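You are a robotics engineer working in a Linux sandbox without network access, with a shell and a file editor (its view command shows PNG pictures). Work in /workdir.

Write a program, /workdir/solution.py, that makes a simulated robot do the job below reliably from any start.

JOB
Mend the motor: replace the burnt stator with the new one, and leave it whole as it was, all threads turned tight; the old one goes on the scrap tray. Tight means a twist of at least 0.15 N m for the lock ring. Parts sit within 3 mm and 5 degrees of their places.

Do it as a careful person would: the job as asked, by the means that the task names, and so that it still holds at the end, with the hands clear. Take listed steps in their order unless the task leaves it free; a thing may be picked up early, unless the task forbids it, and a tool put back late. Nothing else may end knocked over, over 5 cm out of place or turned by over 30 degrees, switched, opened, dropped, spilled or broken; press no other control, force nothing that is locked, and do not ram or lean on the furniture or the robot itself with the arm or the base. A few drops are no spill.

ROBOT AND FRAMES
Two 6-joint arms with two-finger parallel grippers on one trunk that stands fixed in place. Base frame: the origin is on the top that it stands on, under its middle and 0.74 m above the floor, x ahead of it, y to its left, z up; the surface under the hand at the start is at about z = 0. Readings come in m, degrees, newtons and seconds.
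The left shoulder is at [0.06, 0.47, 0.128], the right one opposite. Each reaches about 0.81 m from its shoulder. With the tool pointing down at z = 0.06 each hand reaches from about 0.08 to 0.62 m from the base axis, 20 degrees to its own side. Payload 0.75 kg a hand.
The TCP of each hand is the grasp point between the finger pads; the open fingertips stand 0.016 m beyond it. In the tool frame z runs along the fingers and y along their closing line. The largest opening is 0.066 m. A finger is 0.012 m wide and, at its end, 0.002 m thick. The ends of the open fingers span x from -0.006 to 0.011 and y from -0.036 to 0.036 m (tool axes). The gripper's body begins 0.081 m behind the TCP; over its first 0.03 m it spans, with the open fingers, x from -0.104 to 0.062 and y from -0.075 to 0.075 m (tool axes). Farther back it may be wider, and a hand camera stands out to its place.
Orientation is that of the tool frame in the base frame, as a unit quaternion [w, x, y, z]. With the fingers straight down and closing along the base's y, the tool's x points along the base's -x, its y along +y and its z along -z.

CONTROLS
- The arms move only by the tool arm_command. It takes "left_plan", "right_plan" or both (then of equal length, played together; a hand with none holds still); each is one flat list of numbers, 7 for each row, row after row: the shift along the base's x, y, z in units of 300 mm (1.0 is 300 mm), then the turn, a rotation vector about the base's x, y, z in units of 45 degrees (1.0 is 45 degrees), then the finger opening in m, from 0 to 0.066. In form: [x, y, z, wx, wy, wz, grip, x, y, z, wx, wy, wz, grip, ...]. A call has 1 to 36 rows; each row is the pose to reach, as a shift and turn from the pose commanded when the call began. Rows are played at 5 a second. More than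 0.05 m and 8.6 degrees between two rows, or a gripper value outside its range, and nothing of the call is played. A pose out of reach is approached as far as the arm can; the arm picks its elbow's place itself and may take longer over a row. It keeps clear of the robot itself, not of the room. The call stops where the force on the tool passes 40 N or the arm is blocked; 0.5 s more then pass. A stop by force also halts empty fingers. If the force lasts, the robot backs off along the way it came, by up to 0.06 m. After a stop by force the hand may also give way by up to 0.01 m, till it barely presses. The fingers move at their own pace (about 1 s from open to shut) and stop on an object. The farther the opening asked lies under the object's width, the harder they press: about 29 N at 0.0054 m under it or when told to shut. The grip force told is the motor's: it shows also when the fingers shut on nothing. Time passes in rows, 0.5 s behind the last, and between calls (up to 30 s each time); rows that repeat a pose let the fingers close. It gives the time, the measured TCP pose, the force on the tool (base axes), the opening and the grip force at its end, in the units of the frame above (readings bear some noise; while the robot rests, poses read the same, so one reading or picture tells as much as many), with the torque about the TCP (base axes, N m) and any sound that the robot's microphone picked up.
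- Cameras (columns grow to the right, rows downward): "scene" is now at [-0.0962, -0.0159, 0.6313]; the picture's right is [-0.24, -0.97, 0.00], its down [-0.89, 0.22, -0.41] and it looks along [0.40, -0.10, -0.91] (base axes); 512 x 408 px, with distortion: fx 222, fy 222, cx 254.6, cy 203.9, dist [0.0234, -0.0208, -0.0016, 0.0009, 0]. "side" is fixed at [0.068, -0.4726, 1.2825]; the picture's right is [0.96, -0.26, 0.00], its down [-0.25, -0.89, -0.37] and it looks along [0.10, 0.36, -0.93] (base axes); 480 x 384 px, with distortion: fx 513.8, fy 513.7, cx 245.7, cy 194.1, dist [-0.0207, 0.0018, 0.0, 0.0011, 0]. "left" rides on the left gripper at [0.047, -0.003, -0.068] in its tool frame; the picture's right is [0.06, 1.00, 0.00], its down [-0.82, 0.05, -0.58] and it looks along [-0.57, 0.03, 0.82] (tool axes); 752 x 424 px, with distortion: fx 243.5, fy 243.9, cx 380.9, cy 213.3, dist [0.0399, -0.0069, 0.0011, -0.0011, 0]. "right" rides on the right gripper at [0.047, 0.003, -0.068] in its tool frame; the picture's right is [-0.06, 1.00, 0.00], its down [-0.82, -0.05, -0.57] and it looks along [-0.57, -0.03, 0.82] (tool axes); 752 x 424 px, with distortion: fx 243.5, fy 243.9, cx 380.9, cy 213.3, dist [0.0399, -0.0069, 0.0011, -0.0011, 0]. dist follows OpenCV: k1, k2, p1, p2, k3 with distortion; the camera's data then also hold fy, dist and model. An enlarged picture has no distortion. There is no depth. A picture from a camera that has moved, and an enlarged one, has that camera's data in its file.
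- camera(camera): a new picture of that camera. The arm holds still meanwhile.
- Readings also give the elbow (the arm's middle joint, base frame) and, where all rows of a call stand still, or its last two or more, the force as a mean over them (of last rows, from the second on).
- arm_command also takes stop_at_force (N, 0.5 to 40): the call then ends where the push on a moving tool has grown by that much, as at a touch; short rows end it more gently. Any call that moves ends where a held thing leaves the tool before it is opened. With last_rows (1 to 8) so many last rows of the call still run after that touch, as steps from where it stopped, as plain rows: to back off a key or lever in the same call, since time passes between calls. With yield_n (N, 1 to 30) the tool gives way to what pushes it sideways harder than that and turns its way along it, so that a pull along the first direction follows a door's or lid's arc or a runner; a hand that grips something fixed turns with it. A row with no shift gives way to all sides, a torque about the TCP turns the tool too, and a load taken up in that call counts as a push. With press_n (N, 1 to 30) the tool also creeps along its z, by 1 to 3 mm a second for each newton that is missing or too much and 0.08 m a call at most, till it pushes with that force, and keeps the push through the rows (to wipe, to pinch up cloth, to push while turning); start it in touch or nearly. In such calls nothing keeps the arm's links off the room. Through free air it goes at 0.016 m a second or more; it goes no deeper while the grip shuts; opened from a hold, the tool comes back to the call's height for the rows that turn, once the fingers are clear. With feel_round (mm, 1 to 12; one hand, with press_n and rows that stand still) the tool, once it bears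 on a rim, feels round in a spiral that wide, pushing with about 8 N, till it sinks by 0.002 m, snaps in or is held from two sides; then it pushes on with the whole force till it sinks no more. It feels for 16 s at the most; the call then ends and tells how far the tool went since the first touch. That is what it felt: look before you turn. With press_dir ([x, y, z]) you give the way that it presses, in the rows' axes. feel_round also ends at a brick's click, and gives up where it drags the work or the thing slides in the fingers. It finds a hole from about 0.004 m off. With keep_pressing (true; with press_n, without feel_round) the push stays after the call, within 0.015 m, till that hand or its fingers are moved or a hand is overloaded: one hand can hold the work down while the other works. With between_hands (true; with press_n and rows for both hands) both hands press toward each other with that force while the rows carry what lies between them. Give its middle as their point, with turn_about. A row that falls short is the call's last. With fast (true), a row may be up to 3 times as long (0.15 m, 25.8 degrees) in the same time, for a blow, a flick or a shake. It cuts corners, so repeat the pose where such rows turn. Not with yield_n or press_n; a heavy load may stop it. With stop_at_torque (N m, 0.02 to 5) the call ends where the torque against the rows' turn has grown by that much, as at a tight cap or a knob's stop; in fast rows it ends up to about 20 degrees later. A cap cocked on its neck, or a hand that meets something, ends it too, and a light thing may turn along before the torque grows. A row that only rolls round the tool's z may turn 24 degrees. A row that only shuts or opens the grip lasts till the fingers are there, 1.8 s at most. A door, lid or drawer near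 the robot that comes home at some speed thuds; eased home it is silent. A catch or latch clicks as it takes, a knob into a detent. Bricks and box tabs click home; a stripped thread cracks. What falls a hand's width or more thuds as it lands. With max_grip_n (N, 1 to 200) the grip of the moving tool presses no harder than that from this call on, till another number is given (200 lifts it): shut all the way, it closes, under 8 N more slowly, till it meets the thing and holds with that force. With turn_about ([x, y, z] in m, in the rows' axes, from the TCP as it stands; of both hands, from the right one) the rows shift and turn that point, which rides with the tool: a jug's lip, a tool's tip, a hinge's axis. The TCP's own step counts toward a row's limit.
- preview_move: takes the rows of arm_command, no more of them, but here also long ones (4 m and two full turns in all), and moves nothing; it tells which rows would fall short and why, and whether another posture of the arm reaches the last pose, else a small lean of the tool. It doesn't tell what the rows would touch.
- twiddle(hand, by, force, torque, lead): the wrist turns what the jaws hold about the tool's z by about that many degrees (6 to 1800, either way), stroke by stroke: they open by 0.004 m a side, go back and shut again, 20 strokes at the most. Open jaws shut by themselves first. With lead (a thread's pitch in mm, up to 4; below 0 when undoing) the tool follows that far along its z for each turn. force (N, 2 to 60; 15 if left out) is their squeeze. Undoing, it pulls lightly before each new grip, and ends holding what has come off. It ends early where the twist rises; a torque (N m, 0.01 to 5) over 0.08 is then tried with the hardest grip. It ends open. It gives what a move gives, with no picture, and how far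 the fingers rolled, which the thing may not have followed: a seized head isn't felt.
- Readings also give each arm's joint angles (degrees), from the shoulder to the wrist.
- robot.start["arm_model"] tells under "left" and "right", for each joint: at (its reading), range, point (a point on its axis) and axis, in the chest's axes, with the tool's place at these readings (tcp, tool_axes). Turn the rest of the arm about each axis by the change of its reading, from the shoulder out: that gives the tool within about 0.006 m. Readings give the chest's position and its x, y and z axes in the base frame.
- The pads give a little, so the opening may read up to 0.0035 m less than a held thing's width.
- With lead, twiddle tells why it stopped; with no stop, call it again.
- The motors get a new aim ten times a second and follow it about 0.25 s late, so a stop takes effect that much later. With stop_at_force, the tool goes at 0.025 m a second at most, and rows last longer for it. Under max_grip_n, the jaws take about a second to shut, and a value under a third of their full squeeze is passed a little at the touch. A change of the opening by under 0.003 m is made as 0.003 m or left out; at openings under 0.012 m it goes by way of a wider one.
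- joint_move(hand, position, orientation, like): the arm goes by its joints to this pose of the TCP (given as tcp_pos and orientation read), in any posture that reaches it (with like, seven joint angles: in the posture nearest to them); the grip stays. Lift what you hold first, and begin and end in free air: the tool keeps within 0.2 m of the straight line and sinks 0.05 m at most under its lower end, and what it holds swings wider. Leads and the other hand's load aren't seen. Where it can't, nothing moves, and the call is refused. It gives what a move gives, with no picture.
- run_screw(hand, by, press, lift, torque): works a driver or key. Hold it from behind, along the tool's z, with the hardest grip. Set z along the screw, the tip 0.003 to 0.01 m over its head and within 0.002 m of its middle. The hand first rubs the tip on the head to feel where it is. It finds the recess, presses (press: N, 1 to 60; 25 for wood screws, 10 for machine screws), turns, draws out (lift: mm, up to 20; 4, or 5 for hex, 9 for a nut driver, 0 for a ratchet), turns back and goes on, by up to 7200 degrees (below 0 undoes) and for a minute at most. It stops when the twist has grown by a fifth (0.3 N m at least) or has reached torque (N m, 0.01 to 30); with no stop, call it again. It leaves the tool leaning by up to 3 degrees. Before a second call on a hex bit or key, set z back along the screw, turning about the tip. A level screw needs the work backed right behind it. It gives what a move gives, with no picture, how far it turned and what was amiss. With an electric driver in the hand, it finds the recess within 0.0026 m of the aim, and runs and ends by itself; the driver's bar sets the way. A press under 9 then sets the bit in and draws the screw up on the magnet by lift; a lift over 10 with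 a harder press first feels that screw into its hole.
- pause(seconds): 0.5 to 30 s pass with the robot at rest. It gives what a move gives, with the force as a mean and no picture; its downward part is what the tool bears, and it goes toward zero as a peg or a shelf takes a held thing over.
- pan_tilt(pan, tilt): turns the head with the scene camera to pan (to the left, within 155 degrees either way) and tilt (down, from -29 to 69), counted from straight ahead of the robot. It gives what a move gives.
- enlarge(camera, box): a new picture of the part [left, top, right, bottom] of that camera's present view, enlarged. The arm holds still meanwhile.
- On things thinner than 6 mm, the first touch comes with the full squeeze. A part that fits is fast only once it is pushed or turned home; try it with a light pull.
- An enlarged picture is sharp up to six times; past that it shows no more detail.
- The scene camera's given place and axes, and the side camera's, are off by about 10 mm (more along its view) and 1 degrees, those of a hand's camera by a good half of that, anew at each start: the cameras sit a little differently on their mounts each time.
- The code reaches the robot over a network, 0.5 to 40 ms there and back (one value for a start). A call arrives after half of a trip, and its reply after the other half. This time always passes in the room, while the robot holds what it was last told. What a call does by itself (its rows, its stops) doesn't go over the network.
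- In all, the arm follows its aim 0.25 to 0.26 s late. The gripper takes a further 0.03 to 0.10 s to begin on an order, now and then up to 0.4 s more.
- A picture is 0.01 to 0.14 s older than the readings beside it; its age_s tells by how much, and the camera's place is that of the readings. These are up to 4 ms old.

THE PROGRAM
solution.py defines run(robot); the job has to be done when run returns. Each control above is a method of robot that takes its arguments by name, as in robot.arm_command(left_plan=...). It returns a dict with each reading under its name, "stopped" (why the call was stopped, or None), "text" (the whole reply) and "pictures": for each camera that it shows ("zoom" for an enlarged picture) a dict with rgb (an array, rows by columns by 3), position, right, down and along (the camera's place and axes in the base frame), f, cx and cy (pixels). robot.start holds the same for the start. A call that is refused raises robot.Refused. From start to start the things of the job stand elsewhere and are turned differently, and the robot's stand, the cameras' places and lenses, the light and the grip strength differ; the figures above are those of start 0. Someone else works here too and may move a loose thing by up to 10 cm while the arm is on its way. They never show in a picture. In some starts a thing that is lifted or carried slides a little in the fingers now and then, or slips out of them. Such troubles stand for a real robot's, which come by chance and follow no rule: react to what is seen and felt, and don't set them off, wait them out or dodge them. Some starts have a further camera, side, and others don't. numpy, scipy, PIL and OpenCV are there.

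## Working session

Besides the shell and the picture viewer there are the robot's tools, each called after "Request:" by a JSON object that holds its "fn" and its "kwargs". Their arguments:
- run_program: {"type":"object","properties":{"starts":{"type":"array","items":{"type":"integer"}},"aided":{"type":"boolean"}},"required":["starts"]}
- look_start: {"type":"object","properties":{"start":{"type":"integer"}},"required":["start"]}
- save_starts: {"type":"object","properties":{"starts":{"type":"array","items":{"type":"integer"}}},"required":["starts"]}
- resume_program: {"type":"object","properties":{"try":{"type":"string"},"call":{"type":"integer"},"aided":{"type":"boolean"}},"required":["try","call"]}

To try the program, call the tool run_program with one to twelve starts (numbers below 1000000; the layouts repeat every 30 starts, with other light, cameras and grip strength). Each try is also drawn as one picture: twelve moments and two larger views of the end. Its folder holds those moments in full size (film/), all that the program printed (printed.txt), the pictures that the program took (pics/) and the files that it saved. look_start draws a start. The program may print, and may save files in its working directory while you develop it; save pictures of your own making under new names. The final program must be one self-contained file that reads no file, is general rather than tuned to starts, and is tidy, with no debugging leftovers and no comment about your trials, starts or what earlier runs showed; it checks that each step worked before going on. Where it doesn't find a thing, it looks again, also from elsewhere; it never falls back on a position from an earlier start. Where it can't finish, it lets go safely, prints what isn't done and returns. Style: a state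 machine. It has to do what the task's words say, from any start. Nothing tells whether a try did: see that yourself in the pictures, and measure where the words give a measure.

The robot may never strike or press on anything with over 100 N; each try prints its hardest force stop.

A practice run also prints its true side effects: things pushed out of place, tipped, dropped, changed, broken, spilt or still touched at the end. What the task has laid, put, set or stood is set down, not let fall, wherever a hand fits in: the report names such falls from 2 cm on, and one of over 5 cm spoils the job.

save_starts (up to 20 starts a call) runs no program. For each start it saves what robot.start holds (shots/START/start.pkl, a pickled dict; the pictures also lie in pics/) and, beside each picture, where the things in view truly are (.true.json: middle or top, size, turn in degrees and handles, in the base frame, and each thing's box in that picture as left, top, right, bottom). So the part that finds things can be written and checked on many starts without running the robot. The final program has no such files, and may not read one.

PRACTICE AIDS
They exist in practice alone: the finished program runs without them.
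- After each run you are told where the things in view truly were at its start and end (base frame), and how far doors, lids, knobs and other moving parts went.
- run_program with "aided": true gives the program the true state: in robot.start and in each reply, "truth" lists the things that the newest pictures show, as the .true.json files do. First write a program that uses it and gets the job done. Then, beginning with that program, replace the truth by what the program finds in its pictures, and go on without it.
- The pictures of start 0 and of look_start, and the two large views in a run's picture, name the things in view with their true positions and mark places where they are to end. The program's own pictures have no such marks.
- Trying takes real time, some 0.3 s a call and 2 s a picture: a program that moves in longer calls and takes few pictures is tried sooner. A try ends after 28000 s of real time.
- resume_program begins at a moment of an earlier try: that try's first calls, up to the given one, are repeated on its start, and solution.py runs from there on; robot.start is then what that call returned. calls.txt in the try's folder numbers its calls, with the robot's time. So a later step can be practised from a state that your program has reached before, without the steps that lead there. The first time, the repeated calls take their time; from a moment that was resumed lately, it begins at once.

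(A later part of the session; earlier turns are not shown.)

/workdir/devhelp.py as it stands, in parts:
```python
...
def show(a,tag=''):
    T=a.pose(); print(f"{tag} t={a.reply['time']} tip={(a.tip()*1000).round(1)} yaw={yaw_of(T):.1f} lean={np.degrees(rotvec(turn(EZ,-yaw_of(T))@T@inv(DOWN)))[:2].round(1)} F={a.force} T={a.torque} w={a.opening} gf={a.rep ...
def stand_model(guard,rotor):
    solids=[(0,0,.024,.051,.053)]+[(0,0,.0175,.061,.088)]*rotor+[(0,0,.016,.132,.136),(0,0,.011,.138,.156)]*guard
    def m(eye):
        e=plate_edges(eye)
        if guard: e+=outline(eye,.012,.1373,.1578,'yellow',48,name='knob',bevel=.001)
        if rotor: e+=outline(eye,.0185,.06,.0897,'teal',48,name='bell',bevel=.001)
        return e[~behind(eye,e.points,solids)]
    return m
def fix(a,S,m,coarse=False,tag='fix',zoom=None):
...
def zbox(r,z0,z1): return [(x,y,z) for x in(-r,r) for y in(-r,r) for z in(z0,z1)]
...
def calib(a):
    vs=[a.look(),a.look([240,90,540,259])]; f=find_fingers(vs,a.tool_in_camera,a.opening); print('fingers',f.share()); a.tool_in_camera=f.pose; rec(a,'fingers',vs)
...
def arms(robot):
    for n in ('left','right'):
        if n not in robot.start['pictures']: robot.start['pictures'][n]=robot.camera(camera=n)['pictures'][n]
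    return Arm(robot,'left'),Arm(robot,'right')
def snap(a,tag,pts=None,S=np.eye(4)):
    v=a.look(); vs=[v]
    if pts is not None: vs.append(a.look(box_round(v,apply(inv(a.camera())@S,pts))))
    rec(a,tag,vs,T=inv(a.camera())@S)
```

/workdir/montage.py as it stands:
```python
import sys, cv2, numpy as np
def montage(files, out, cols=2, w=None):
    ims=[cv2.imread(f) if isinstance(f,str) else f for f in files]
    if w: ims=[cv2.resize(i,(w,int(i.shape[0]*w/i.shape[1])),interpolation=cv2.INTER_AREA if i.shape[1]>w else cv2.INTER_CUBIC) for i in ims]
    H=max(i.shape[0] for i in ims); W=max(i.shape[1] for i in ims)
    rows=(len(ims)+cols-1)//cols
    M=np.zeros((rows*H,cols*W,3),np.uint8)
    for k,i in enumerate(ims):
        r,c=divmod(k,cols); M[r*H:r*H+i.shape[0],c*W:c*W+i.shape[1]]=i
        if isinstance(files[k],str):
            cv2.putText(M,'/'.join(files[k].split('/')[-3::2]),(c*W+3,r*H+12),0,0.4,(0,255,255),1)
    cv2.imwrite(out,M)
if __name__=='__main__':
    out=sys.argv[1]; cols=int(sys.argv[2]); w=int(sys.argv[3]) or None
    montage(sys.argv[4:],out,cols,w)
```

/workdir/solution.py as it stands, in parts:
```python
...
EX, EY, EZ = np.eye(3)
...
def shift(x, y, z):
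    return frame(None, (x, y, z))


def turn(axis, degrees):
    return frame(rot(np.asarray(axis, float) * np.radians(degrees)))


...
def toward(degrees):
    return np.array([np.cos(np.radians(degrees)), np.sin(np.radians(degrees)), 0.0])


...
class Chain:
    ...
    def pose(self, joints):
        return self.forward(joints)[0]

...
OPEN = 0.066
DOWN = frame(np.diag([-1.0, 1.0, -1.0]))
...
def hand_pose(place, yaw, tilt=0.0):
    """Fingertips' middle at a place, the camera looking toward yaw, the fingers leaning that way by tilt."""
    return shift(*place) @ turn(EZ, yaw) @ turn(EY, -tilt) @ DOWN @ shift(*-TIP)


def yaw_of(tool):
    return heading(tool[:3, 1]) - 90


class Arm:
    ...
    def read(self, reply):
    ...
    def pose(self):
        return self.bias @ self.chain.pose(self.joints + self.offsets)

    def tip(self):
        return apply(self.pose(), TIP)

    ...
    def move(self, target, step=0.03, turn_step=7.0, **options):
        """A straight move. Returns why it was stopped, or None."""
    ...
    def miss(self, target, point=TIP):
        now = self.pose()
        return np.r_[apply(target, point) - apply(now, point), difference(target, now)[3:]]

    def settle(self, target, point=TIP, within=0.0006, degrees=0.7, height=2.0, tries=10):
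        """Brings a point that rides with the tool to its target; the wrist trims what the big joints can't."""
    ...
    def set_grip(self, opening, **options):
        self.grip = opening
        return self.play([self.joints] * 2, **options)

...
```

Request:
{"fn": "resume_program", "kwargs": {"try": "012_start19", "call": 115, "aided": true}}

```text
start 19: the program ran to its end; ended at 216 s after 119 calls; force stops 0; side effects: none; picture: runs/015_start19/film.png
truly, at the start (base frame, m): thrust stand middle [0.227, -0.067, 0.043], turned -73.0 degrees; new stator middle [0.285, 0.229, 0.012], turned -95.0 degrees; lock ring middle [0.227, -0.067, 0.08], turned -73.0 degrees; propeller rotor middle [0.227, -0.067, 0.087], turned -73.0 degrees; wire guard middle [0.227, -0.067, 0.085], turned -73.0 degrees; burnt stator middle [0.227, -0.067, 0.069], turned -73.0 degrees; scrap tray top [0.293, -0.324, 0.004], turned -94.0 degrees; motor leaflet middle [0.503, -0.083, 0.133], turned -96.0 degrees; spares tray middle [0.285, 0.229, 0.007], turned -95.0 degrees; scrap tray middle [0.293, -0.324, 0.014], turned -94.0 degrees
truly, at the end (base frame, m): thrust stand middle [0.227, -0.067, 0.043], turned -73.0 degrees; new stator middle [0.285, 0.229, 0.012], turned -95.0 degrees; lock ring middle [0.227, -0.067, 0.083], turned -163.0 degrees; propeller rotor middle [0.199, -0.227, 0.027], turned -74.0 degrees; wire guard middle [0.47, -0.455, 0.073], turned -135.0 degrees; burnt stator middle [0.227, -0.067, 0.069], turned -73.0 degrees; scrap tray top [0.293, -0.324, 0.004], turned -94.0 degrees; spares tray middle [0.285, 0.229, 0.007], turned -95.0 degrees; scrap tray middle [0.293, -0.324, 0.014], turned -94.0 degrees; motor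 leaflet middle [0.524, -0.093, 0.133], turned -90.0 degrees
[0.2 0.2] F=[-1.4 -3.8 -0.2] T=[ 0.18 -0.21 -0.1 ] w=0.0224 gf=33.2 
turn t=170.1 tip=[227.2 -66.1  80.7] yaw=22.1 lean=[0.5 0.5] F=[-1.1 -3.   0.5] T=[ 0.12 -0.21 -0.07] w=0.0224 gf=33.5 
turn t=172.3 tip=[226.6 -65.5  81. ] yaw=62.2 lean=[0.8 0.2] F=[ 0.8  4.4 -1.9] T=[ 0.03 -0.11 -0.1 ] w=0.0224 gf=32.7 
fix share 0.96 doubt 0.50 corr [ 0.1 -1.   0. ] [-0.33  0.21 -0.02]
turn t=174.7 tip=[225.9 -66.6  81.3] yaw=-252.4 lean=[ 0.7 -0.4] F=[ 3.9 10.8  0.7] T=[-0.09  0.11 -0.05] w=0.0224 gf=32.7 
turn t=177.1 tip=[225.5 -67.   81.2] yaw=-207.7 lean=[ 0.3 -0.8] F=[2.6 8.7 1.2] T=[-0.05 -0.05 -0.09] w=0.0224 gf=32.6 
fix share 0.90 doubt 0.52 corr [1.4 0.2 0.1] [-0.22 -0.05  0.12]
turn t=179.5 tip=[226.8 -67.6  81.5] yaw=-162.3 lean=[-0.1 -0.8] F=[2.4 7.8 2.3] T=[-0.24  0.   -0.09] w=0.0224 gf=32.7 
turn t=181.1 tip=[227.3 -67.8  81.6] yaw=-137.6 lean=[-0.4 -0.5] F=[0.4 4.8 5.1] T=[-0.25  0.   -0.11] w=0.0224 gf=32.7 
open t=182.2 tip=[227.7 -66.6  81. ] yaw=-137.5 lean=[-0.6 -0.1] F=[1.6 5.1 1.3] T=[-0.05  0.11 -0.05] w=0.0395 gf=0.1 
fix share 0.80 doubt 0.87 corr [-0.6  1.  -0.5] [ 0.56  0.44 -0.07]
False
False [-0.2178 -0.016   0.1481]
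grip t=199.9 tip=[227.5 -66.4  81.4] yaw=-28.1 lean=[0.  0.3] F=[-1.6 -2.9  0.1] T=[ 0.07 -0.09 -0.1 ] w=0.0224 gf=32.8 
turn t=201.1 tip=[227.4 -66.4  81.4] yaw=-18.3 lean=[0.2 0.3] F=[-1.2 -0.2 -0.2] T=[-0.18  0.07 -0.1 ] w=0.0224 gf=33.0 
turn t=202.2 tip=[227.4 -66.4  81.5] yaw=-7.7 lean=[0.4 0.3] F=[ 0.1 -0.8  0.2] T=[ 0.01  0.03 -0.11] w=0.0224 gf=33.4 
turn t=203.9 tip=[227.1 -66.3  81.3] yaw=22.0 lean=[0.4 0.1] F=[ 0.  -0.2 -0.2] T=[ 0.13  0.   -0.07] w=0.0224 gf=33.1 
turn t=206.3 tip=[227.3 -66.1  81.6] yaw=62.6 lean=[ 0.4 -0.2] F=[0.9 0.  0.1] T=[ 0.33 -0.15 -0.09] w=0.0224 gf=32.9 
fix share 0.98 doubt 0.49 corr [-0.8 -1.3  0.3] [-0.32 -0.25 -0.01]
turn t=208.7 tip=[226.3 -67.4  82. ] yaw=-252.6 lean=[0.3 0.1] F=[0.4 3.7 0.1] T=[ 0.24 -0.29 -0.05] w=0.0224 gf=32.6 
turn t=211.1 tip=[226.2 -67.5  82.2] yaw=-207.4 lean=[ 0.5 -0.2] F=[ 1.6  6.3 -0.2] T=[ 0.04 -0.16 -0.07] w=0.0224 gf=33.3 
fix share 0.90 doubt 0.53 corr [ 1.3 -0.1 -0. ] [-0.13 -0.22  0.01]
turn t=213.5 tip=[227.4 -67.8  82. ] yaw=-162.8 lean=[-0.3 -0.7] F=[2.2 8.1 2.9] T=[-0.2  -0.16 -0.05] w=0.0224 gf=33.0 
turn t=215.0 tip=[227.4 -67.7  82.2] yaw=-138.2 lean=[-0.4 -0.6] F=[-0.4 -0.3 -0.6] T=[ 0.23  0.09 -0.09] w=0.0224 gf=32.6 
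open t=216.4 tip=[227.9 -68.   82.1] yaw=-138.0 lean=[-0.2 -0.6] F=[1.  2.7 1. ] T=[-0.01  0.02 -0.12] w=0.0395 gf=0.0
```

```bash
cd /workdir; head -48 runs/015_start19/printed.txt; F=$(ls runs/015_start19/pics/*zoom.png); python3 montage.py v/a.png 3 500 $(echo "$F" | tail -16 | sed -n '1p;2p;3p;4p;5p;9p;13p;14p;16p')
```

```text
fingers 1.0
fix share 0.97 doubt 0.77 corr [ 2.8 -8.1  0.2] [-1.09  1.7   3.61]
fix share 0.93 doubt 0.73 corr [ 0.2  1.4 -0.7] [ 0.12 -0.35  0.06]
True
True [-0.6139 -0.1981  1.2614]
grip t=100.7 tip=[228.  -66.9  78.4] yaw=-28.0 lean=[0.3 0.1] F=[1.4 2.5 0.7] T=[-0.11  0.05  0.02] w=0.022 gf=32.7 
turn t=101.7 tip=[228.  -66.9  78.4] yaw=-18.4 lean=[0.4 0.1] F=[-2.  -4.3 -0.4] T=[-0.01 -0.03 -0.14] w=0.022 gf=32.6 
turn t=103.0 tip=[228.2 -66.8  78.6] yaw=-7.6 lean=[0.1 0.1] F=[-1.  -6.1  0. ] T=[ 0.23 -0.18 -0.07] w=0.022 gf=33.0 
turn t=104.8 tip=[227.8 -65.8  78.6] yaw=21.9 lean=[0.5 0.4] F=[-1.1 -2.4 -0.1] T=[-0.09 -0.18 -0.09] w=0.022 gf=32.7 
turn t=107.1 tip=[227.1 -64.9  78.9] yaw=62.2 lean=[0.9 0. ] F=[ 2.8  7.2 -0.8] T=[-0.02  0.   -0.14] w=0.022 gf=33.5 
fix share 0.97 doubt 0.47 corr [ 0.1 -1.5  0.1] [-0.26  0.24 -0.01]
turn t=109.5 tip=[225.8 -66.4  79.1] yaw=-252.5 lean=[ 1.  -0.1] F=[3.1 8.7 0.1] T=[ 0.17 -0.15 -0.11] w=0.022 gf=33.1 
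turn t=111.9 tip=[225.2 -67.3  79.4] yaw=-207.5 lean=[ 0.5 -0.7] F=[ 2.3  5.1 -0.4] T=[ 0.13 -0.09 -0.1 ] w=0.022 gf=32.5 
fix share 0.90 doubt 0.52 corr [ 1.2  0.7 -0. ] [-0.26 -0.23 -0.05]
turn t=114.4 tip=[226.5 -67.8  79.2] yaw=-162.5 lean=[-0.2 -0.9] F=[2.7 7.7 2.1] T=[-0.27 -0.1  -0.04] w=0.022 gf=32.8 
turn t=115.9 tip=[226.8 -68.3  79.2] yaw=-137.7 lean=[-0.4 -0.9] F=[-1.   0.4 -0.8] T=[ 0.   -0.12 -0.05] w=0.022 gf=32.8 
open t=117.0 tip=[227.3 -66.3  78.7] yaw=-137.6 lean=[-0.7 -0.3] F=[1.8 5.4 0.3] T=[-0.09 -0.02 -0.08] w=0.0403 gf=0.0 
fix share 0.95 doubt 0.65 corr [-1.3  1.1 -0.1] [0.37 0.04 0.04]
False
True [-0.1042 -0.5398  1.0138]
grip t=133.3 tip=[227.2 -66.4  78.5] yaw=-27.7 lean=[ 0.4 -0.2] F=[-0.9  0.   1.8] T=[-0.08  0.05  0.1 ] w=0.0224 gf=32.4 
turn t=134.3 tip=[227.2 -66.6  78.2] yaw=-18.5 lean=[0.3 0.1] F=[-1.  -2.   0.1] T=[ 0.13 -0.19 -0.07] w=0.0224 gf=33.5 
turn t=135.5 tip=[227.1 -66.3  78.4] yaw=-7.7 lean=[0.2 0.1] F=[ 0.5  0.4 -3.4] T=[ 0.04 -0.1  -0.09] w=0.0224 gf=32.8 
turn t=137.2 tip=[227.2 -65.8  78.6] yaw=22.2 lean=[0.1 0.2] F=[ 1.1  1.8 -4.6] T=[ 0.39 -0.21 -0.09] w=0.0224 gf=32.9 
turn t=139.4 tip=[226.  -66.4  78.5] yaw=62.3 lean=[0.3 0.2] F=[ 4.6 10.8 -2. ] T=[ 0.27 -0.13 -0.08] w=0.022 gf=33.2 
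fix share 0.96 doubt 0.48 corr [-0.3 -1.2  0.3] [-0.28 -0.03 -0.13]
turn t=142.0 tip=[226.2 -68.1  79.3] yaw=-252.3 lean=[0.6 0.2] F=[ 3.2  8.8 -1. ] T=[ 0.16 -0.3  -0.11] w=0.022 gf=32.5 
turn t=144.4 tip=[226.6 -67.8  79.7] yaw=-207.9 lean=[ 0.7 -0.4] F=[2.3 8.1 0.5] T=[ 0.   -0.14 -0.1 ] w=0.022 gf=32.6 
fix share 0.90 doubt 0.51 corr [ 1.6 -0.6 -0.5] [ 0.19 -0.    0.07]
turn t=146.9 tip=[228.  -67.8  79.1] yaw=-162.6 lean=[-0.2 -1.1] F=[3.5 9.4 0.7] T=[-0.12 -0.18 -0.07] w=0.022 gf=33.0 
turn t=148.4 tip=[228.1 -67.5  79.1] yaw=-137.9 lean=[-0.5 -0.7] F=[ 4.4  8.7 -0.2] T=[-0.11 -0.02 -0.16] w=0.022 gf=33.2 
open t=149.7 tip=[228.  -67.7  79.1] yaw=-137.8 lean=[-0.5 -0.7] F=[ 2.1  8.  -0.8] T=[ 0.1   0.03 -0.08] w=0.0403 gf=0.0 
fix share 0.94 doubt 0.63 corr [-1.5  1.5  0.2] [ 0.24 -0.12  0.02]
True
True [-0.7509  0.2507  0.6564]
grip t=166.0 tip=[227.2 -67.   80.6] yaw=-28.2 lean=[0.  0.1] F=[-2.5 -4.6  0.9] T=[ 0.09 -0.07 -0.01] w=0.0224 gf=32.4 
turn t=167.2 tip=[227.3 -66.8  80.6] yaw=-18.2 lean=[0.2 0. ] F=[ 0.1 -1.6  0.8] T=[-0.15 -0.02 -0.09] w=0.0224 gf=33.0 
turn t=168.3 tip=[227.5 -66.6  80.7] yaw=-7.7 lean=[0.2 0.2] F=[-1.4 -3.8 -0.2] T=[ 0.18 -0.21 -0.1 ] w=0.0224 gf=33.2 
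turn t=170.1 tip=[227.2 -66.1  80.7] yaw=22.1 lean=[0.5 0.5] F=[-1.1 -3.   0.5] T=[ 0.12 -0.21 -0.07] w=0.0224 gf=33.5 
turn t=172.3 tip=[226.6 -65.5  81. ] yaw=62.2 lean=[0.8 0.2] F=[ 0.8  4.4 -1.9] T=[ 0.03 -0.11 -0.1 ] w=0.0224 gf=32.7 
fix share 0.96 doubt 0.50 corr [ 0.1 -1.   0. ] [-0.33  0.21 -0.02]
turn t=174.7 tip=[225.9 -66.6  81.3] yaw=-252.4 lean=[ 0.7 -0.4] F=[ 3.9 10.8  0.7] T=[-0.09  0.11 -0.05] w=0.0224 gf=32.7 
turn t=177.1 tip=[225.5 -67.   81.2] yaw=-207.7 lean=[ 0.3 -0.8] F=[2.6 8.7 1.2] T=[-0.05 -0.05 -0.09] w=0.0224 gf=32.6 
fix share 0.90 doubt 0.52 corr [1.4 0.2 0.1] [-0.22 -0.05  0.12]
turn t=179.5 tip=[226.8 -67.6  81.5] yaw=-162.3 lean=[-0.1 -0.8] F=[2.4 7.8 2.3] T=[-0.24  0.   -0.09] w=0.0224 gf=32.7 
turn t=181.1 tip=[227.3 -67.8  81.6] yaw=-137.6 lean=[-0.4 -0.5] F=[0.4 4.8 5.1] T=[-0.25  0.   -0.11] w=0.0224 gf=32.7 
open t=182.2 tip=[227.7 -66.6  81. ] yaw=-137.5 lean=[-0.6 -0.1] F=[1.6 5.1 1.3] T=[-0.05  0.11 -0.05] w=0.0395 gf=0.1 
fix share 0.80 doubt 0.87 corr [-0.6  1.  -0.5] [ 0.56  0.44 -0.07]
```

View /workdir/v/a.png

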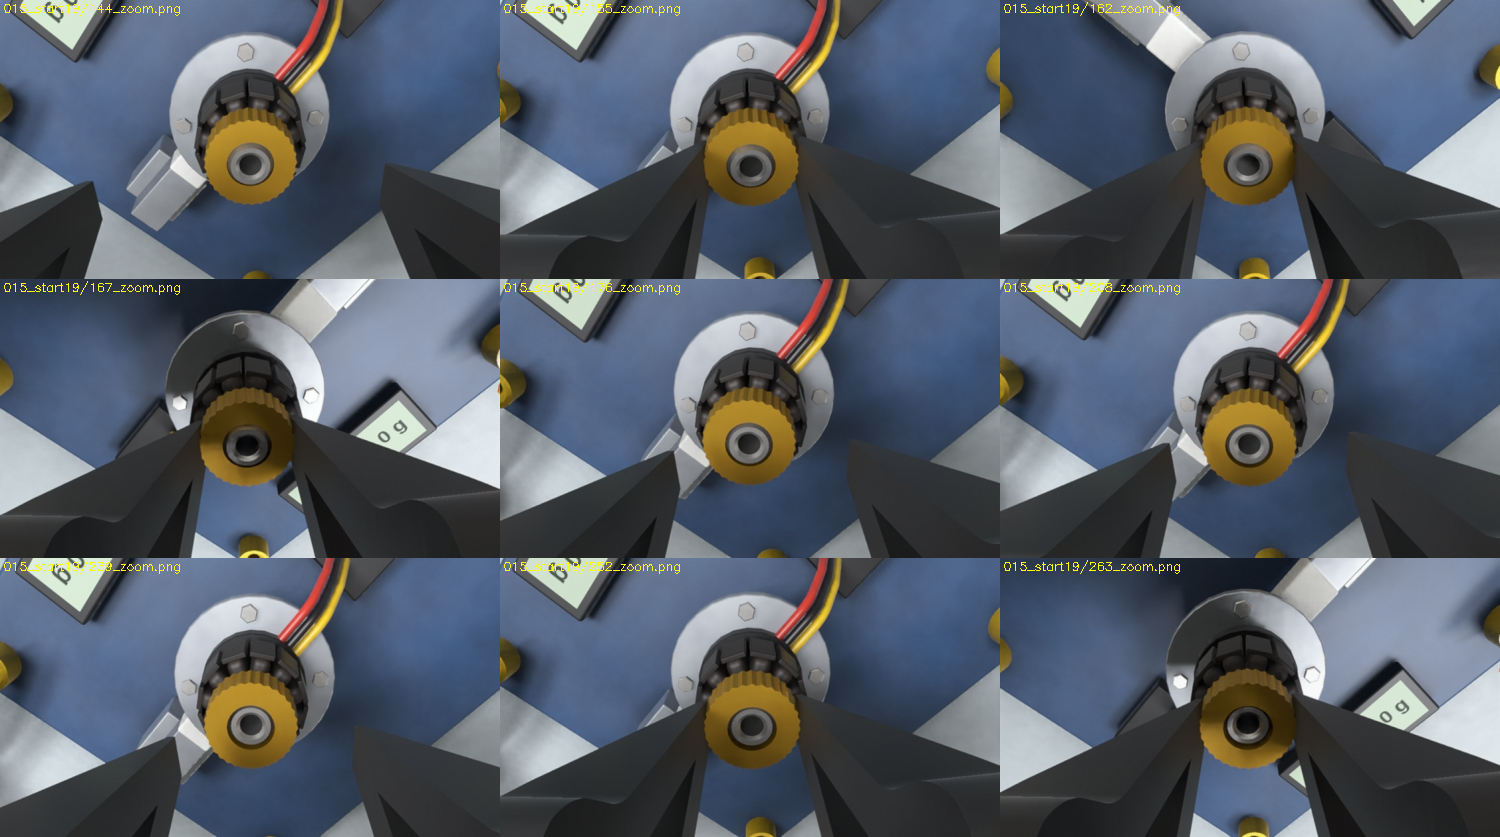

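```bash
cd /workdir; tail -2 runs/015_start19/calls.txt; cat > e.py <<'EOF'
def run(robot):
    c=np.array([.227,-.067,0]); S=shift(*c)@turn(EZ,-73)
    l,a=arms(robot)
    P=np.array([.002,0,.016])
    def axial(z,yaw,c=c): return shift(*(c+z*EZ))@turn(EZ,yaw)@DOWN@shift(*-P)
    a.move(shift(0,0,.03)@a.pose()); a.set_grip(OPEN); calib(a)
    m=stand_model(0,0); fix(a,S,m,True)
    z=.0815
    for k in range(6):
        yaw=-28
        a.move(axial(.10,yaw_of(a.pose()))); T=axial(.10,yaw); a.move(T); fix(a,S,m,True,zoom=zbox(.02,.05,.09)); print(a.settle(T,P,within=.0008,tries=4)); 
        T=axial(z,yaw); a.move(T,.01); print(a.settle(T,P,within=.0008,tries=4),a.miss(T,P)[:3]*1000)
        a.set_grip(0); show(a,'grip')
        for yaw in (62,152):
            a.move(axial(z,yaw),turn_step=8); show(a,'turn')
        z0=a.tip()[2]
        for dz in (.002,.004): 
            a.move(shift(0,0,.0025)@a.pose()); show(a,'pull')
        if a.tip()[2]>z0+.0025: break
        a.move(shift(0,0,-.003)@a.pose())
        a.set_grip(.04); show(a,'open')
        z+=.0005
    a.move(axial(.10,yaw),.004); show(a,'up'); fix(a,S,m,zoom=zbox(.02,.05,.11))
    yaw=62
    a.move(axial(.10,yaw)); a.move(axial(.10,yaw,c-.03*toward(yaw))); fix(a,S,m,zoom=zbox(.02,.05,.11))
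    p=c+.055*toward(17); yaw=107
    a.move(axial(.10,yaw,p)); a.move(axial(.03,yaw,p)); fix(a,S,m,zoom=zbox(.02,.0,.09))
    for z in (.02,.017,.014,.011):
        a.move(axial(z,yaw,p),.01); show(a,f'down {z}')
    a.set_grip(.035); a.move(axial(.04,yaw,p)); snap(a,'ring parked',zbox(.02,0,.02),shift(*p)); a.move(axial(.11,yaw,p)); a.set_grip(OPEN)
    for yaw,back,z,tilt in ((107,-.035,.12,-10),(62,0,.10,0)):
        a.move(hand_pose(c-back*toward(yaw)+z*EZ,yaw,tilt)); fix(a,S,m,True,tag='ring',zoom=zbox(.02,.05,.09))
    T=hand_pose(c+.066*EZ,yaw); a.move(T,.01); print(a.settle(T,within=.0008,tries=4)); a.set_grip(0); show(a,'grip'); fix(a,S,m,tag='stator',zoom=zbox(.02,.05,.09))
    for z in (.068,.072,.076,.08,.085,.09,.1,.11):
        a.move(hand_pose(c+z*EZ,yaw),.005); show(a,f'lift {z}'); 
    fix(a,S,m,tag='stator up',zoom=zbox(.02,.05,.12))
    p=np.array([.293,-.324,0]); a.move(hand_pose(p+.11*EZ,yaw)); snap(a,'scrap'); 
    for z in (.03,.015,.011,.008,.005):
        a.move(hand_pose(p+z*EZ,yaw),.01); show(a,f'down {z}')
    a.set_grip(.045); a.move(hand_pose(p+.04*EZ,yaw)); snap(a,'scrapped',zbox(.02,0,.02),shift(*p)); a.move(hand_pose(p+.12*EZ,yaw)); a.set_grip(OPEN)
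    for yaw,back,z,tilt in ((107,-.035,.12,-10),(62,0,.10,0),(17,.02,.09,15),(107,.02,.08,25)):
        a.move(hand_pose(c-back*toward(yaw)+z*EZ,yaw,tilt)); fix(a,S,m,True,tag='bare',zoom=zbox(.02,.05,.09))
    a.move(hand_pose((.3,-.3,.2),30))
    l.read(a.reply); p=np.array([.285,.229,0])
    l.move(hand_pose(p+.1*EZ,-40)); calib(l); snap(l,'new',zbox(.03,0,.02),shift(*p))
    l.move(hand_pose(p+.04*EZ,-40)); snap(l,'new',zbox(.02,0,.02),shift(*p))
    l.move(hand_pose(p+.04*EZ+.04*toward(-40),-40,-15)); snap(l,'new',zbox(.02,0,.02),shift(*p))
EOF
cat src/*.py devhelp.py e.py > solution.py
```

```text
233 215.0 s arm_command
234 216.4 s arm_command
```

Request:
{"fn": "resume_program", "kwargs": {"try": "015_start19", "call": 234, "aided": true}}

```text
start 19: the program ran to its end; ended at 306 s after 106 calls; force stops 0; side effects: none; picture: runs/016_start19/film.png
truly, at the start (base frame, m): thrust stand middle [0.227, -0.067, 0.043], turned -73.0 degrees; new stator middle [0.285, 0.229, 0.012], turned -95.0 degrees; lock ring middle [0.227, -0.067, 0.08], turned -73.0 degrees; propeller rotor middle [0.227, -0.067, 0.087], turned -73.0 degrees; wire guard middle [0.227, -0.067, 0.085], turned -73.0 degrees; burnt stator middle [0.227, -0.067, 0.069], turned -73.0 degrees; scrap tray top [0.293, -0.324, 0.004], turned -94.0 degrees; motor leaflet middle [0.503, -0.083, 0.133], turned -96.0 degrees; spares tray middle [0.285, 0.229, 0.007], turned -95.0 degrees; scrap tray middle [0.293, -0.324, 0.014], turned -94.0 degrees
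truly, at the end (base frame, m): thrust stand middle [0.227, -0.067, 0.043], turned -73.0 degrees; new stator middle [0.285, 0.229, 0.012], turned -95.0 degrees; lock ring middle [0.279, -0.052, 0.017], turned -29.0 degrees; propeller rotor middle [0.199, -0.227, 0.027], turned -74.0 degrees; wire guard middle [0.47, -0.455, 0.073], turned -135.0 degrees; burnt stator middle [0.29, -0.323, 0.012], turned -73.0 degrees; scrap tray top [0.29, -0.323, 0.004], turned -94.0 degrees; spares tray middle [0.285, 0.229, 0.007], turned -95.0 degrees; scrap tray middle [0.29, -0.323, 0.014], turned -94.0 degrees; motor leaflet middle [0.524, -0.093, 0.133], turned -90.0 degrees
0.022 gf=32.8 
ring share 0.97 doubt 1.58 corr [-1.2 -1.5  1.2] [ 0.36 -0.13 -0.14]
ring share 0.90 doubt 0.77 corr [ 0.8  0.1 -0.1] [0.09 0.67 0.06]
True
grip t=268.1 tip=[226.4 -67.7  63.9] yaw=61.9 lean=[ 0.1 -0.1] F=[-1.  -2.3  0.2] T=[ 0.14 -0.09 -0.02] w=0.0289 gf=32.6 
stator share 0.99 doubt 0.40 corr [-0.2 -0.4 -0.1] [-0.06 -0.17 -0.11]
lift 0.068 t=269.0 tip=[226.4 -68.2  66.8] yaw=62.3 lean=[-0.   0.3] F=[-1.2 -4.9 -3.2] T=[ 0.08 -0.07 -0.02] w=0.0289 gf=33.1 
lift 0.072 t=269.9 tip=[226.5 -67.9  68.7] yaw=62.2 lean=[-0.   0.5] F=[-1.1 -1.3 -4.4] T=[ 0.03 -0.04  0.09] w=0.0289 gf=33.0 
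lift 0.076 t=270.8 tip=[226.7 -67.4  73.9] yaw=62.1 lean=[0.  0.6] F=[-1.4 -1.3 -4.5] T=[ 0.03 -0.08  0.07] w=0.0289 gf=32.7 
lift 0.08 t=271.7 tip=[227.1 -67.4  80.8] yaw=61.9 lean=[-0. -0.] F=[ 0.1 -1.6 -4.4] T=[ 0.11 -0.01  0.04] w=0.0289 gf=33.0 
lift 0.085 t=272.5 tip=[227.4 -67.6  85.3] yaw=61.9 lean=[-0.1 -0.1] F=[-0.9 -1.9 -5. ] T=[0.04 0.03 0.01] w=0.0289 gf=33.1 
lift 0.09 t=273.2 tip=[228.8 -64.6  92. ] yaw=61.8 lean=[-0.1 -0.4] F=[ 0.7 -0.3 -4.3] T=[0.07 0.04 0.08] w=0.0289 gf=33.1 
lift 0.1 t=274.1 tip=[227.9 -65.1 101.8] yaw=61.9 lean=[ 0.1 -0.6] F=[ 0.  -0.7 -3.7] T=[ 0.02 -0.11 -0.04] w=0.0289 gf=32.8 
lift 0.11 t=275.1 tip=[227.6 -65.5 111.2] yaw=61.9 lean=[ 0.1 -0.2] F=[ 0.4 -0.7 -4.4] T=[ 0.02 -0.08 -0.04] w=0.0289 gf=33.0 
stator up share 0.92 doubt 0.40 corr [-0.5  0.3  0.1] [ 0.08 -0.08  0.09]
down 0.03 t=280.2 tip=[ 292.1 -327.    32.3] yaw=62.2 lean=[ 0.  -0.9] F=[0.2 1.8 1.8] T=[ 0.    0.03 -0.1 ] w=0.0289 gf=33.0 
down 0.015 t=281.1 tip=[ 290.7 -327.9   12.2] yaw=61.5 lean=[-0.   0.6] F=[1.3 0.1 1.8] T=[0.01 0.09 0.05] w=0.0289 gf=32.8 
down 0.011 t=282.0 tip=[ 290.9 -326.5    8.4] yaw=61.7 lean=[0.  0.7] F=[-1.5 -1.5  0.3] T=[-0.05  0.08  0.01] w=0.0289 gf=32.7 
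down 0.008 t=282.8 tip=[ 291.6 -324.4    6.7] yaw=62.1 lean=[0.2 0.2] F=[-3.  -0.7  1. ] T=[-0.06  0.03  0.03] w=0.0289 gf=33.6 
down 0.005 t=283.5 tip=[ 293.1 -323.4    6. ] yaw=62.2 lean=[-0.  -0.2] F=[-0.4  0.9  9.7] T=[-0.01  0.15 -0.02] w=0.0289 gf=33.2 
bare share 0.97 doubt 1.58 corr [ 0.7 -0.4 -0. ] [-0.02 -0.02 -0.06]
bare share 0.95 doubt 0.68 corr [-0.2  0.4  0.1] [0.08 0.1  0.07]
!! right hand out of reach, approached as far as the arm can row 7 (row 7: the arm would meet the robot's body; short by 0.002 m and 4.0 degrees)
bare share 0.94 doubt 0.42 corr [-0.6  0.5 -0.2] [0.12 0.14 0.01]
bare share 0.95 doubt 0.41 corr [ 0.7 -1.5 -0.7] [-0.62  0.11  0.14]
fingers 1.0
```

```bash
cd /workdir; head -42 runs/016_start19/printed.txt; F=$(ls runs/016_start19/pics/*zoom.png); echo "$F" | wc -l; python3 montage.py v/a.png 3 600 $(echo "$F" | tail -17 | grep -v XX | sed -n '1,17p')
```

```text
fingers 0.9940476190476191
fix share 0.87 doubt 0.84 corr [ 4.5 -6.8 -0.1] [-1.25  1.15  3.63]
fix share 0.95 doubt 0.61 corr [-2.   0.1 -0.3] [ 0.24 -0.02  0.02]
False
False [-0.1569 -1.3094  2.0065]
grip t=236.8 tip=[226.3 -66.7  79.5] yaw=-28.2 lean=[-0.3  0.2] F=[-1.7  1.5  0.8] T=[-0.12 -0.05 -0.05] w=0.022 gf=32.7 
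turn t=239.7 tip=[226.  -66.6  80.1] yaw=62.0 lean=[2.  2.1] F=[-2.1 -4.7 -2.1] T=[ 0.1  -0.38 -0.1 ] w=0.022 gf=33.5 
turn t=242.6 tip=[225.9 -66.3  80.8] yaw=-207.6 lean=[ 2.4 -1.3] F=[0.3 5.7 1.3] T=[-0.2  -0.03 -0.04] w=0.022 gf=32.7 
pull t=243.4 tip=[226.3 -66.4  83.3] yaw=-207.5 lean=[ 2.5 -1.4] F=[-1.8 -2.8 -3.1] T=[ 0.03 -0.08 -0.04] w=0.022 gf=33.0 
pull t=244.1 tip=[226.3 -66.5  85.3] yaw=-207.5 lean=[ 2.7 -1.4] F=[-1.8 -1.4 -4. ] T=[ 0.01 -0.04 -0.06] w=0.022 gf=33.5 
up t=245.4 tip=[233.1 -65.4 101.9] yaw=-208.2 lean=[-0.4 -0.2] F=[ 2.5  6.7 -0.9] T=[0.07 0.02 0.03] w=0.022 gf=33.0 
fix share 0.87 doubt 0.42 corr [ 1.8 -0.6  0.1] [-0.65  0.04 -0.02]
fix share 0.97 doubt 0.45 corr [-1.3 -0.9 -0.3] [ 0.29  0.32 -0.06]
fix share 0.89 doubt 2.20 corr [ 1.   1.7 -0.8] [-0.4  -0.14  0.23]
down 0.02 t=253.6 tip=[282.1 -51.8  19.4] yaw=-252.9 lean=[-0.3  0. ] F=[1.4 1.4 2.5] T=[-0.06  0.08  0.01] w=0.022 gf=33.3 
down 0.017 t=254.3 tip=[280.6 -52.1  16.6] yaw=-252.9 lean=[-0.2  0.2] F=[1.2 0.  2.1] T=[-0.09 -0.04  0.08] w=0.022 gf=32.8 
down 0.014 t=255.0 tip=[280.  -51.1  15.4] yaw=-253.1 lean=[-0.1 -0.2] F=[1.7 2.2 7. ] T=[-0.21 -0.03 -0.03] w=0.022 gf=32.5 
down 0.011 t=255.7 tip=[279.9 -50.5  14.8] yaw=-253.0 lean=[-0.2 -0.4] F=[ 0.   0.3 12.8] T=[-0.28  0.15 -0.07] w=0.022 gf=32.8 
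ring share 0.97 doubt 1.58 corr [-1.2 -1.5  1.2] [ 0.36 -0.13 -0.14]
ring share 0.90 doubt 0.77 corr [ 0.8  0.1 -0.1] [0.09 0.67 0.06]
True
grip t=268.1 tip=[226.4 -67.7  63.9] yaw=61.9 lean=[ 0.1 -0.1] F=[-1.  -2.3  0.2] T=[ 0.14 -0.09 -0.02] w=0.0289 gf=32.6 
stator share 0.99 doubt 0.40 corr [-0.2 -0.4 -0.1] [-0.06 -0.17 -0.11]
lift 0.068 t=269.0 tip=[226.4 -68.2  66.8] yaw=62.3 lean=[-0.   0.3] F=[-1.2 -4.9 -3.2] T=[ 0.08 -0.07 -0.02] w=0.0289 gf=33.1 
lift 0.072 t=269.9 tip=[226.5 -67.9  68.7] yaw=62.2 lean=[-0.   0.5] F=[-1.1 -1.3 -4.4] T=[ 0.03 -0.04  0.09] w=0.0289 gf=33.0 
lift 0.076 t=270.8 tip=[226.7 -67.4  73.9] yaw=62.1 lean=[0.  0.6] F=[-1.4 -1.3 -4.5] T=[ 0.03 -0.08  0.07] w=0.0289 gf=32.7 
lift 0.08 t=271.7 tip=[227.1 -67.4  80.8] yaw=61.9 lean=[-0. -0.] F=[ 0.1 -1.6 -4.4] T=[ 0.11 -0.01  0.04] w=0.0289 gf=33.0 
lift 0.085 t=272.5 tip=[227.4 -67.6  85.3] yaw=61.9 lean=[-0.1 -0.1] F=[-0.9 -1.9 -5. ] T=[0.04 0.03 0.01] w=0.0289 gf=33.1 
lift 0.09 t=273.2 tip=[228.8 -64.6  92. ] yaw=61.8 lean=[-0.1 -0.4] F=[ 0.7 -0.3 -4.3] T=[0.07 0.04 0.08] w=0.0289 gf=33.1 
lift 0.1 t=274.1 tip=[227.9 -65.1 101.8] yaw=61.9 lean=[ 0.1 -0.6] F=[ 0.  -0.7 -3.7] T=[ 0.02 -0.11 -0.04] w=0.0289 gf=32.8 
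lift 0.11 t=275.1 tip=[227.6 -65.5 111.2] yaw=61.9 lean=[ 0.1 -0.2] F=[ 0.4 -0.7 -4.4] T=[ 0.02 -0.08 -0.04] w=0.0289 gf=33.0 
stator up share 0.92 doubt 0.40 corr [-0.5  0.3  0.1] [ 0.08 -0.08  0.09]
down 0.03 t=280.2 tip=[ 292.1 -327.    32.3] yaw=62.2 lean=[ 0.  -0.9] F=[0.2 1.8 1.8] T=[ 0.    0.03 -0.1 ] w=0.0289 gf=33.0 
down 0.015 t=281.1 tip=[ 290.7 -327.9   12.2] yaw=61.5 lean=[-0.   0.6] F=[1.3 0.1 1.8] T=[0.01 0.09 0.05] w=0.0289 gf=32.8 
down 0.011 t=282.0 tip=[ 290.9 -326.5    8.4] yaw=61.7 lean=[0.  0.7] F=[-1.5 -1.5  0.3] T=[-0.05  0.08  0.01] w=0.0289 gf=32.7 
down 0.008 t=282.8 tip=[ 291.6 -324.4    6.7] yaw=62.1 lean=[0.2 0.2] F=[-3.  -0.7  1. ] T=[-0.06  0.03  0.03] w=0.0289 gf=33.6 
down 0.005 t=283.5 tip=[ 293.1 -323.4    6. ] yaw=62.2 lean=[-0.  -0.2] F=[-0.4  0.9  9.7] T=[-0.01  0.15 -0.02] w=0.0289 gf=33.2 
bare share 0.97 doubt 1.58 corr [ 0.7 -0.4 -0. ] [-0.02 -0.02 -0.06]
bare share 0.95 doubt 0.68 corr [-0.2  0.4  0.1] [0.08 0.1  0.07]
!! right hand out of reach, approached as far as the arm can row 7 (row 7: the arm would meet the robot's body; short by 0.002 m and 4.0 degrees)
bare share 0.94 doubt 0.42 corr [-0.6  0.5 -0.2] [0.12 0.14 0.01]
bare share 0.95 doubt 0.41 corr [ 0.7 -1.5 -0.7] [-0.62  0.11  0.14]
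19
```

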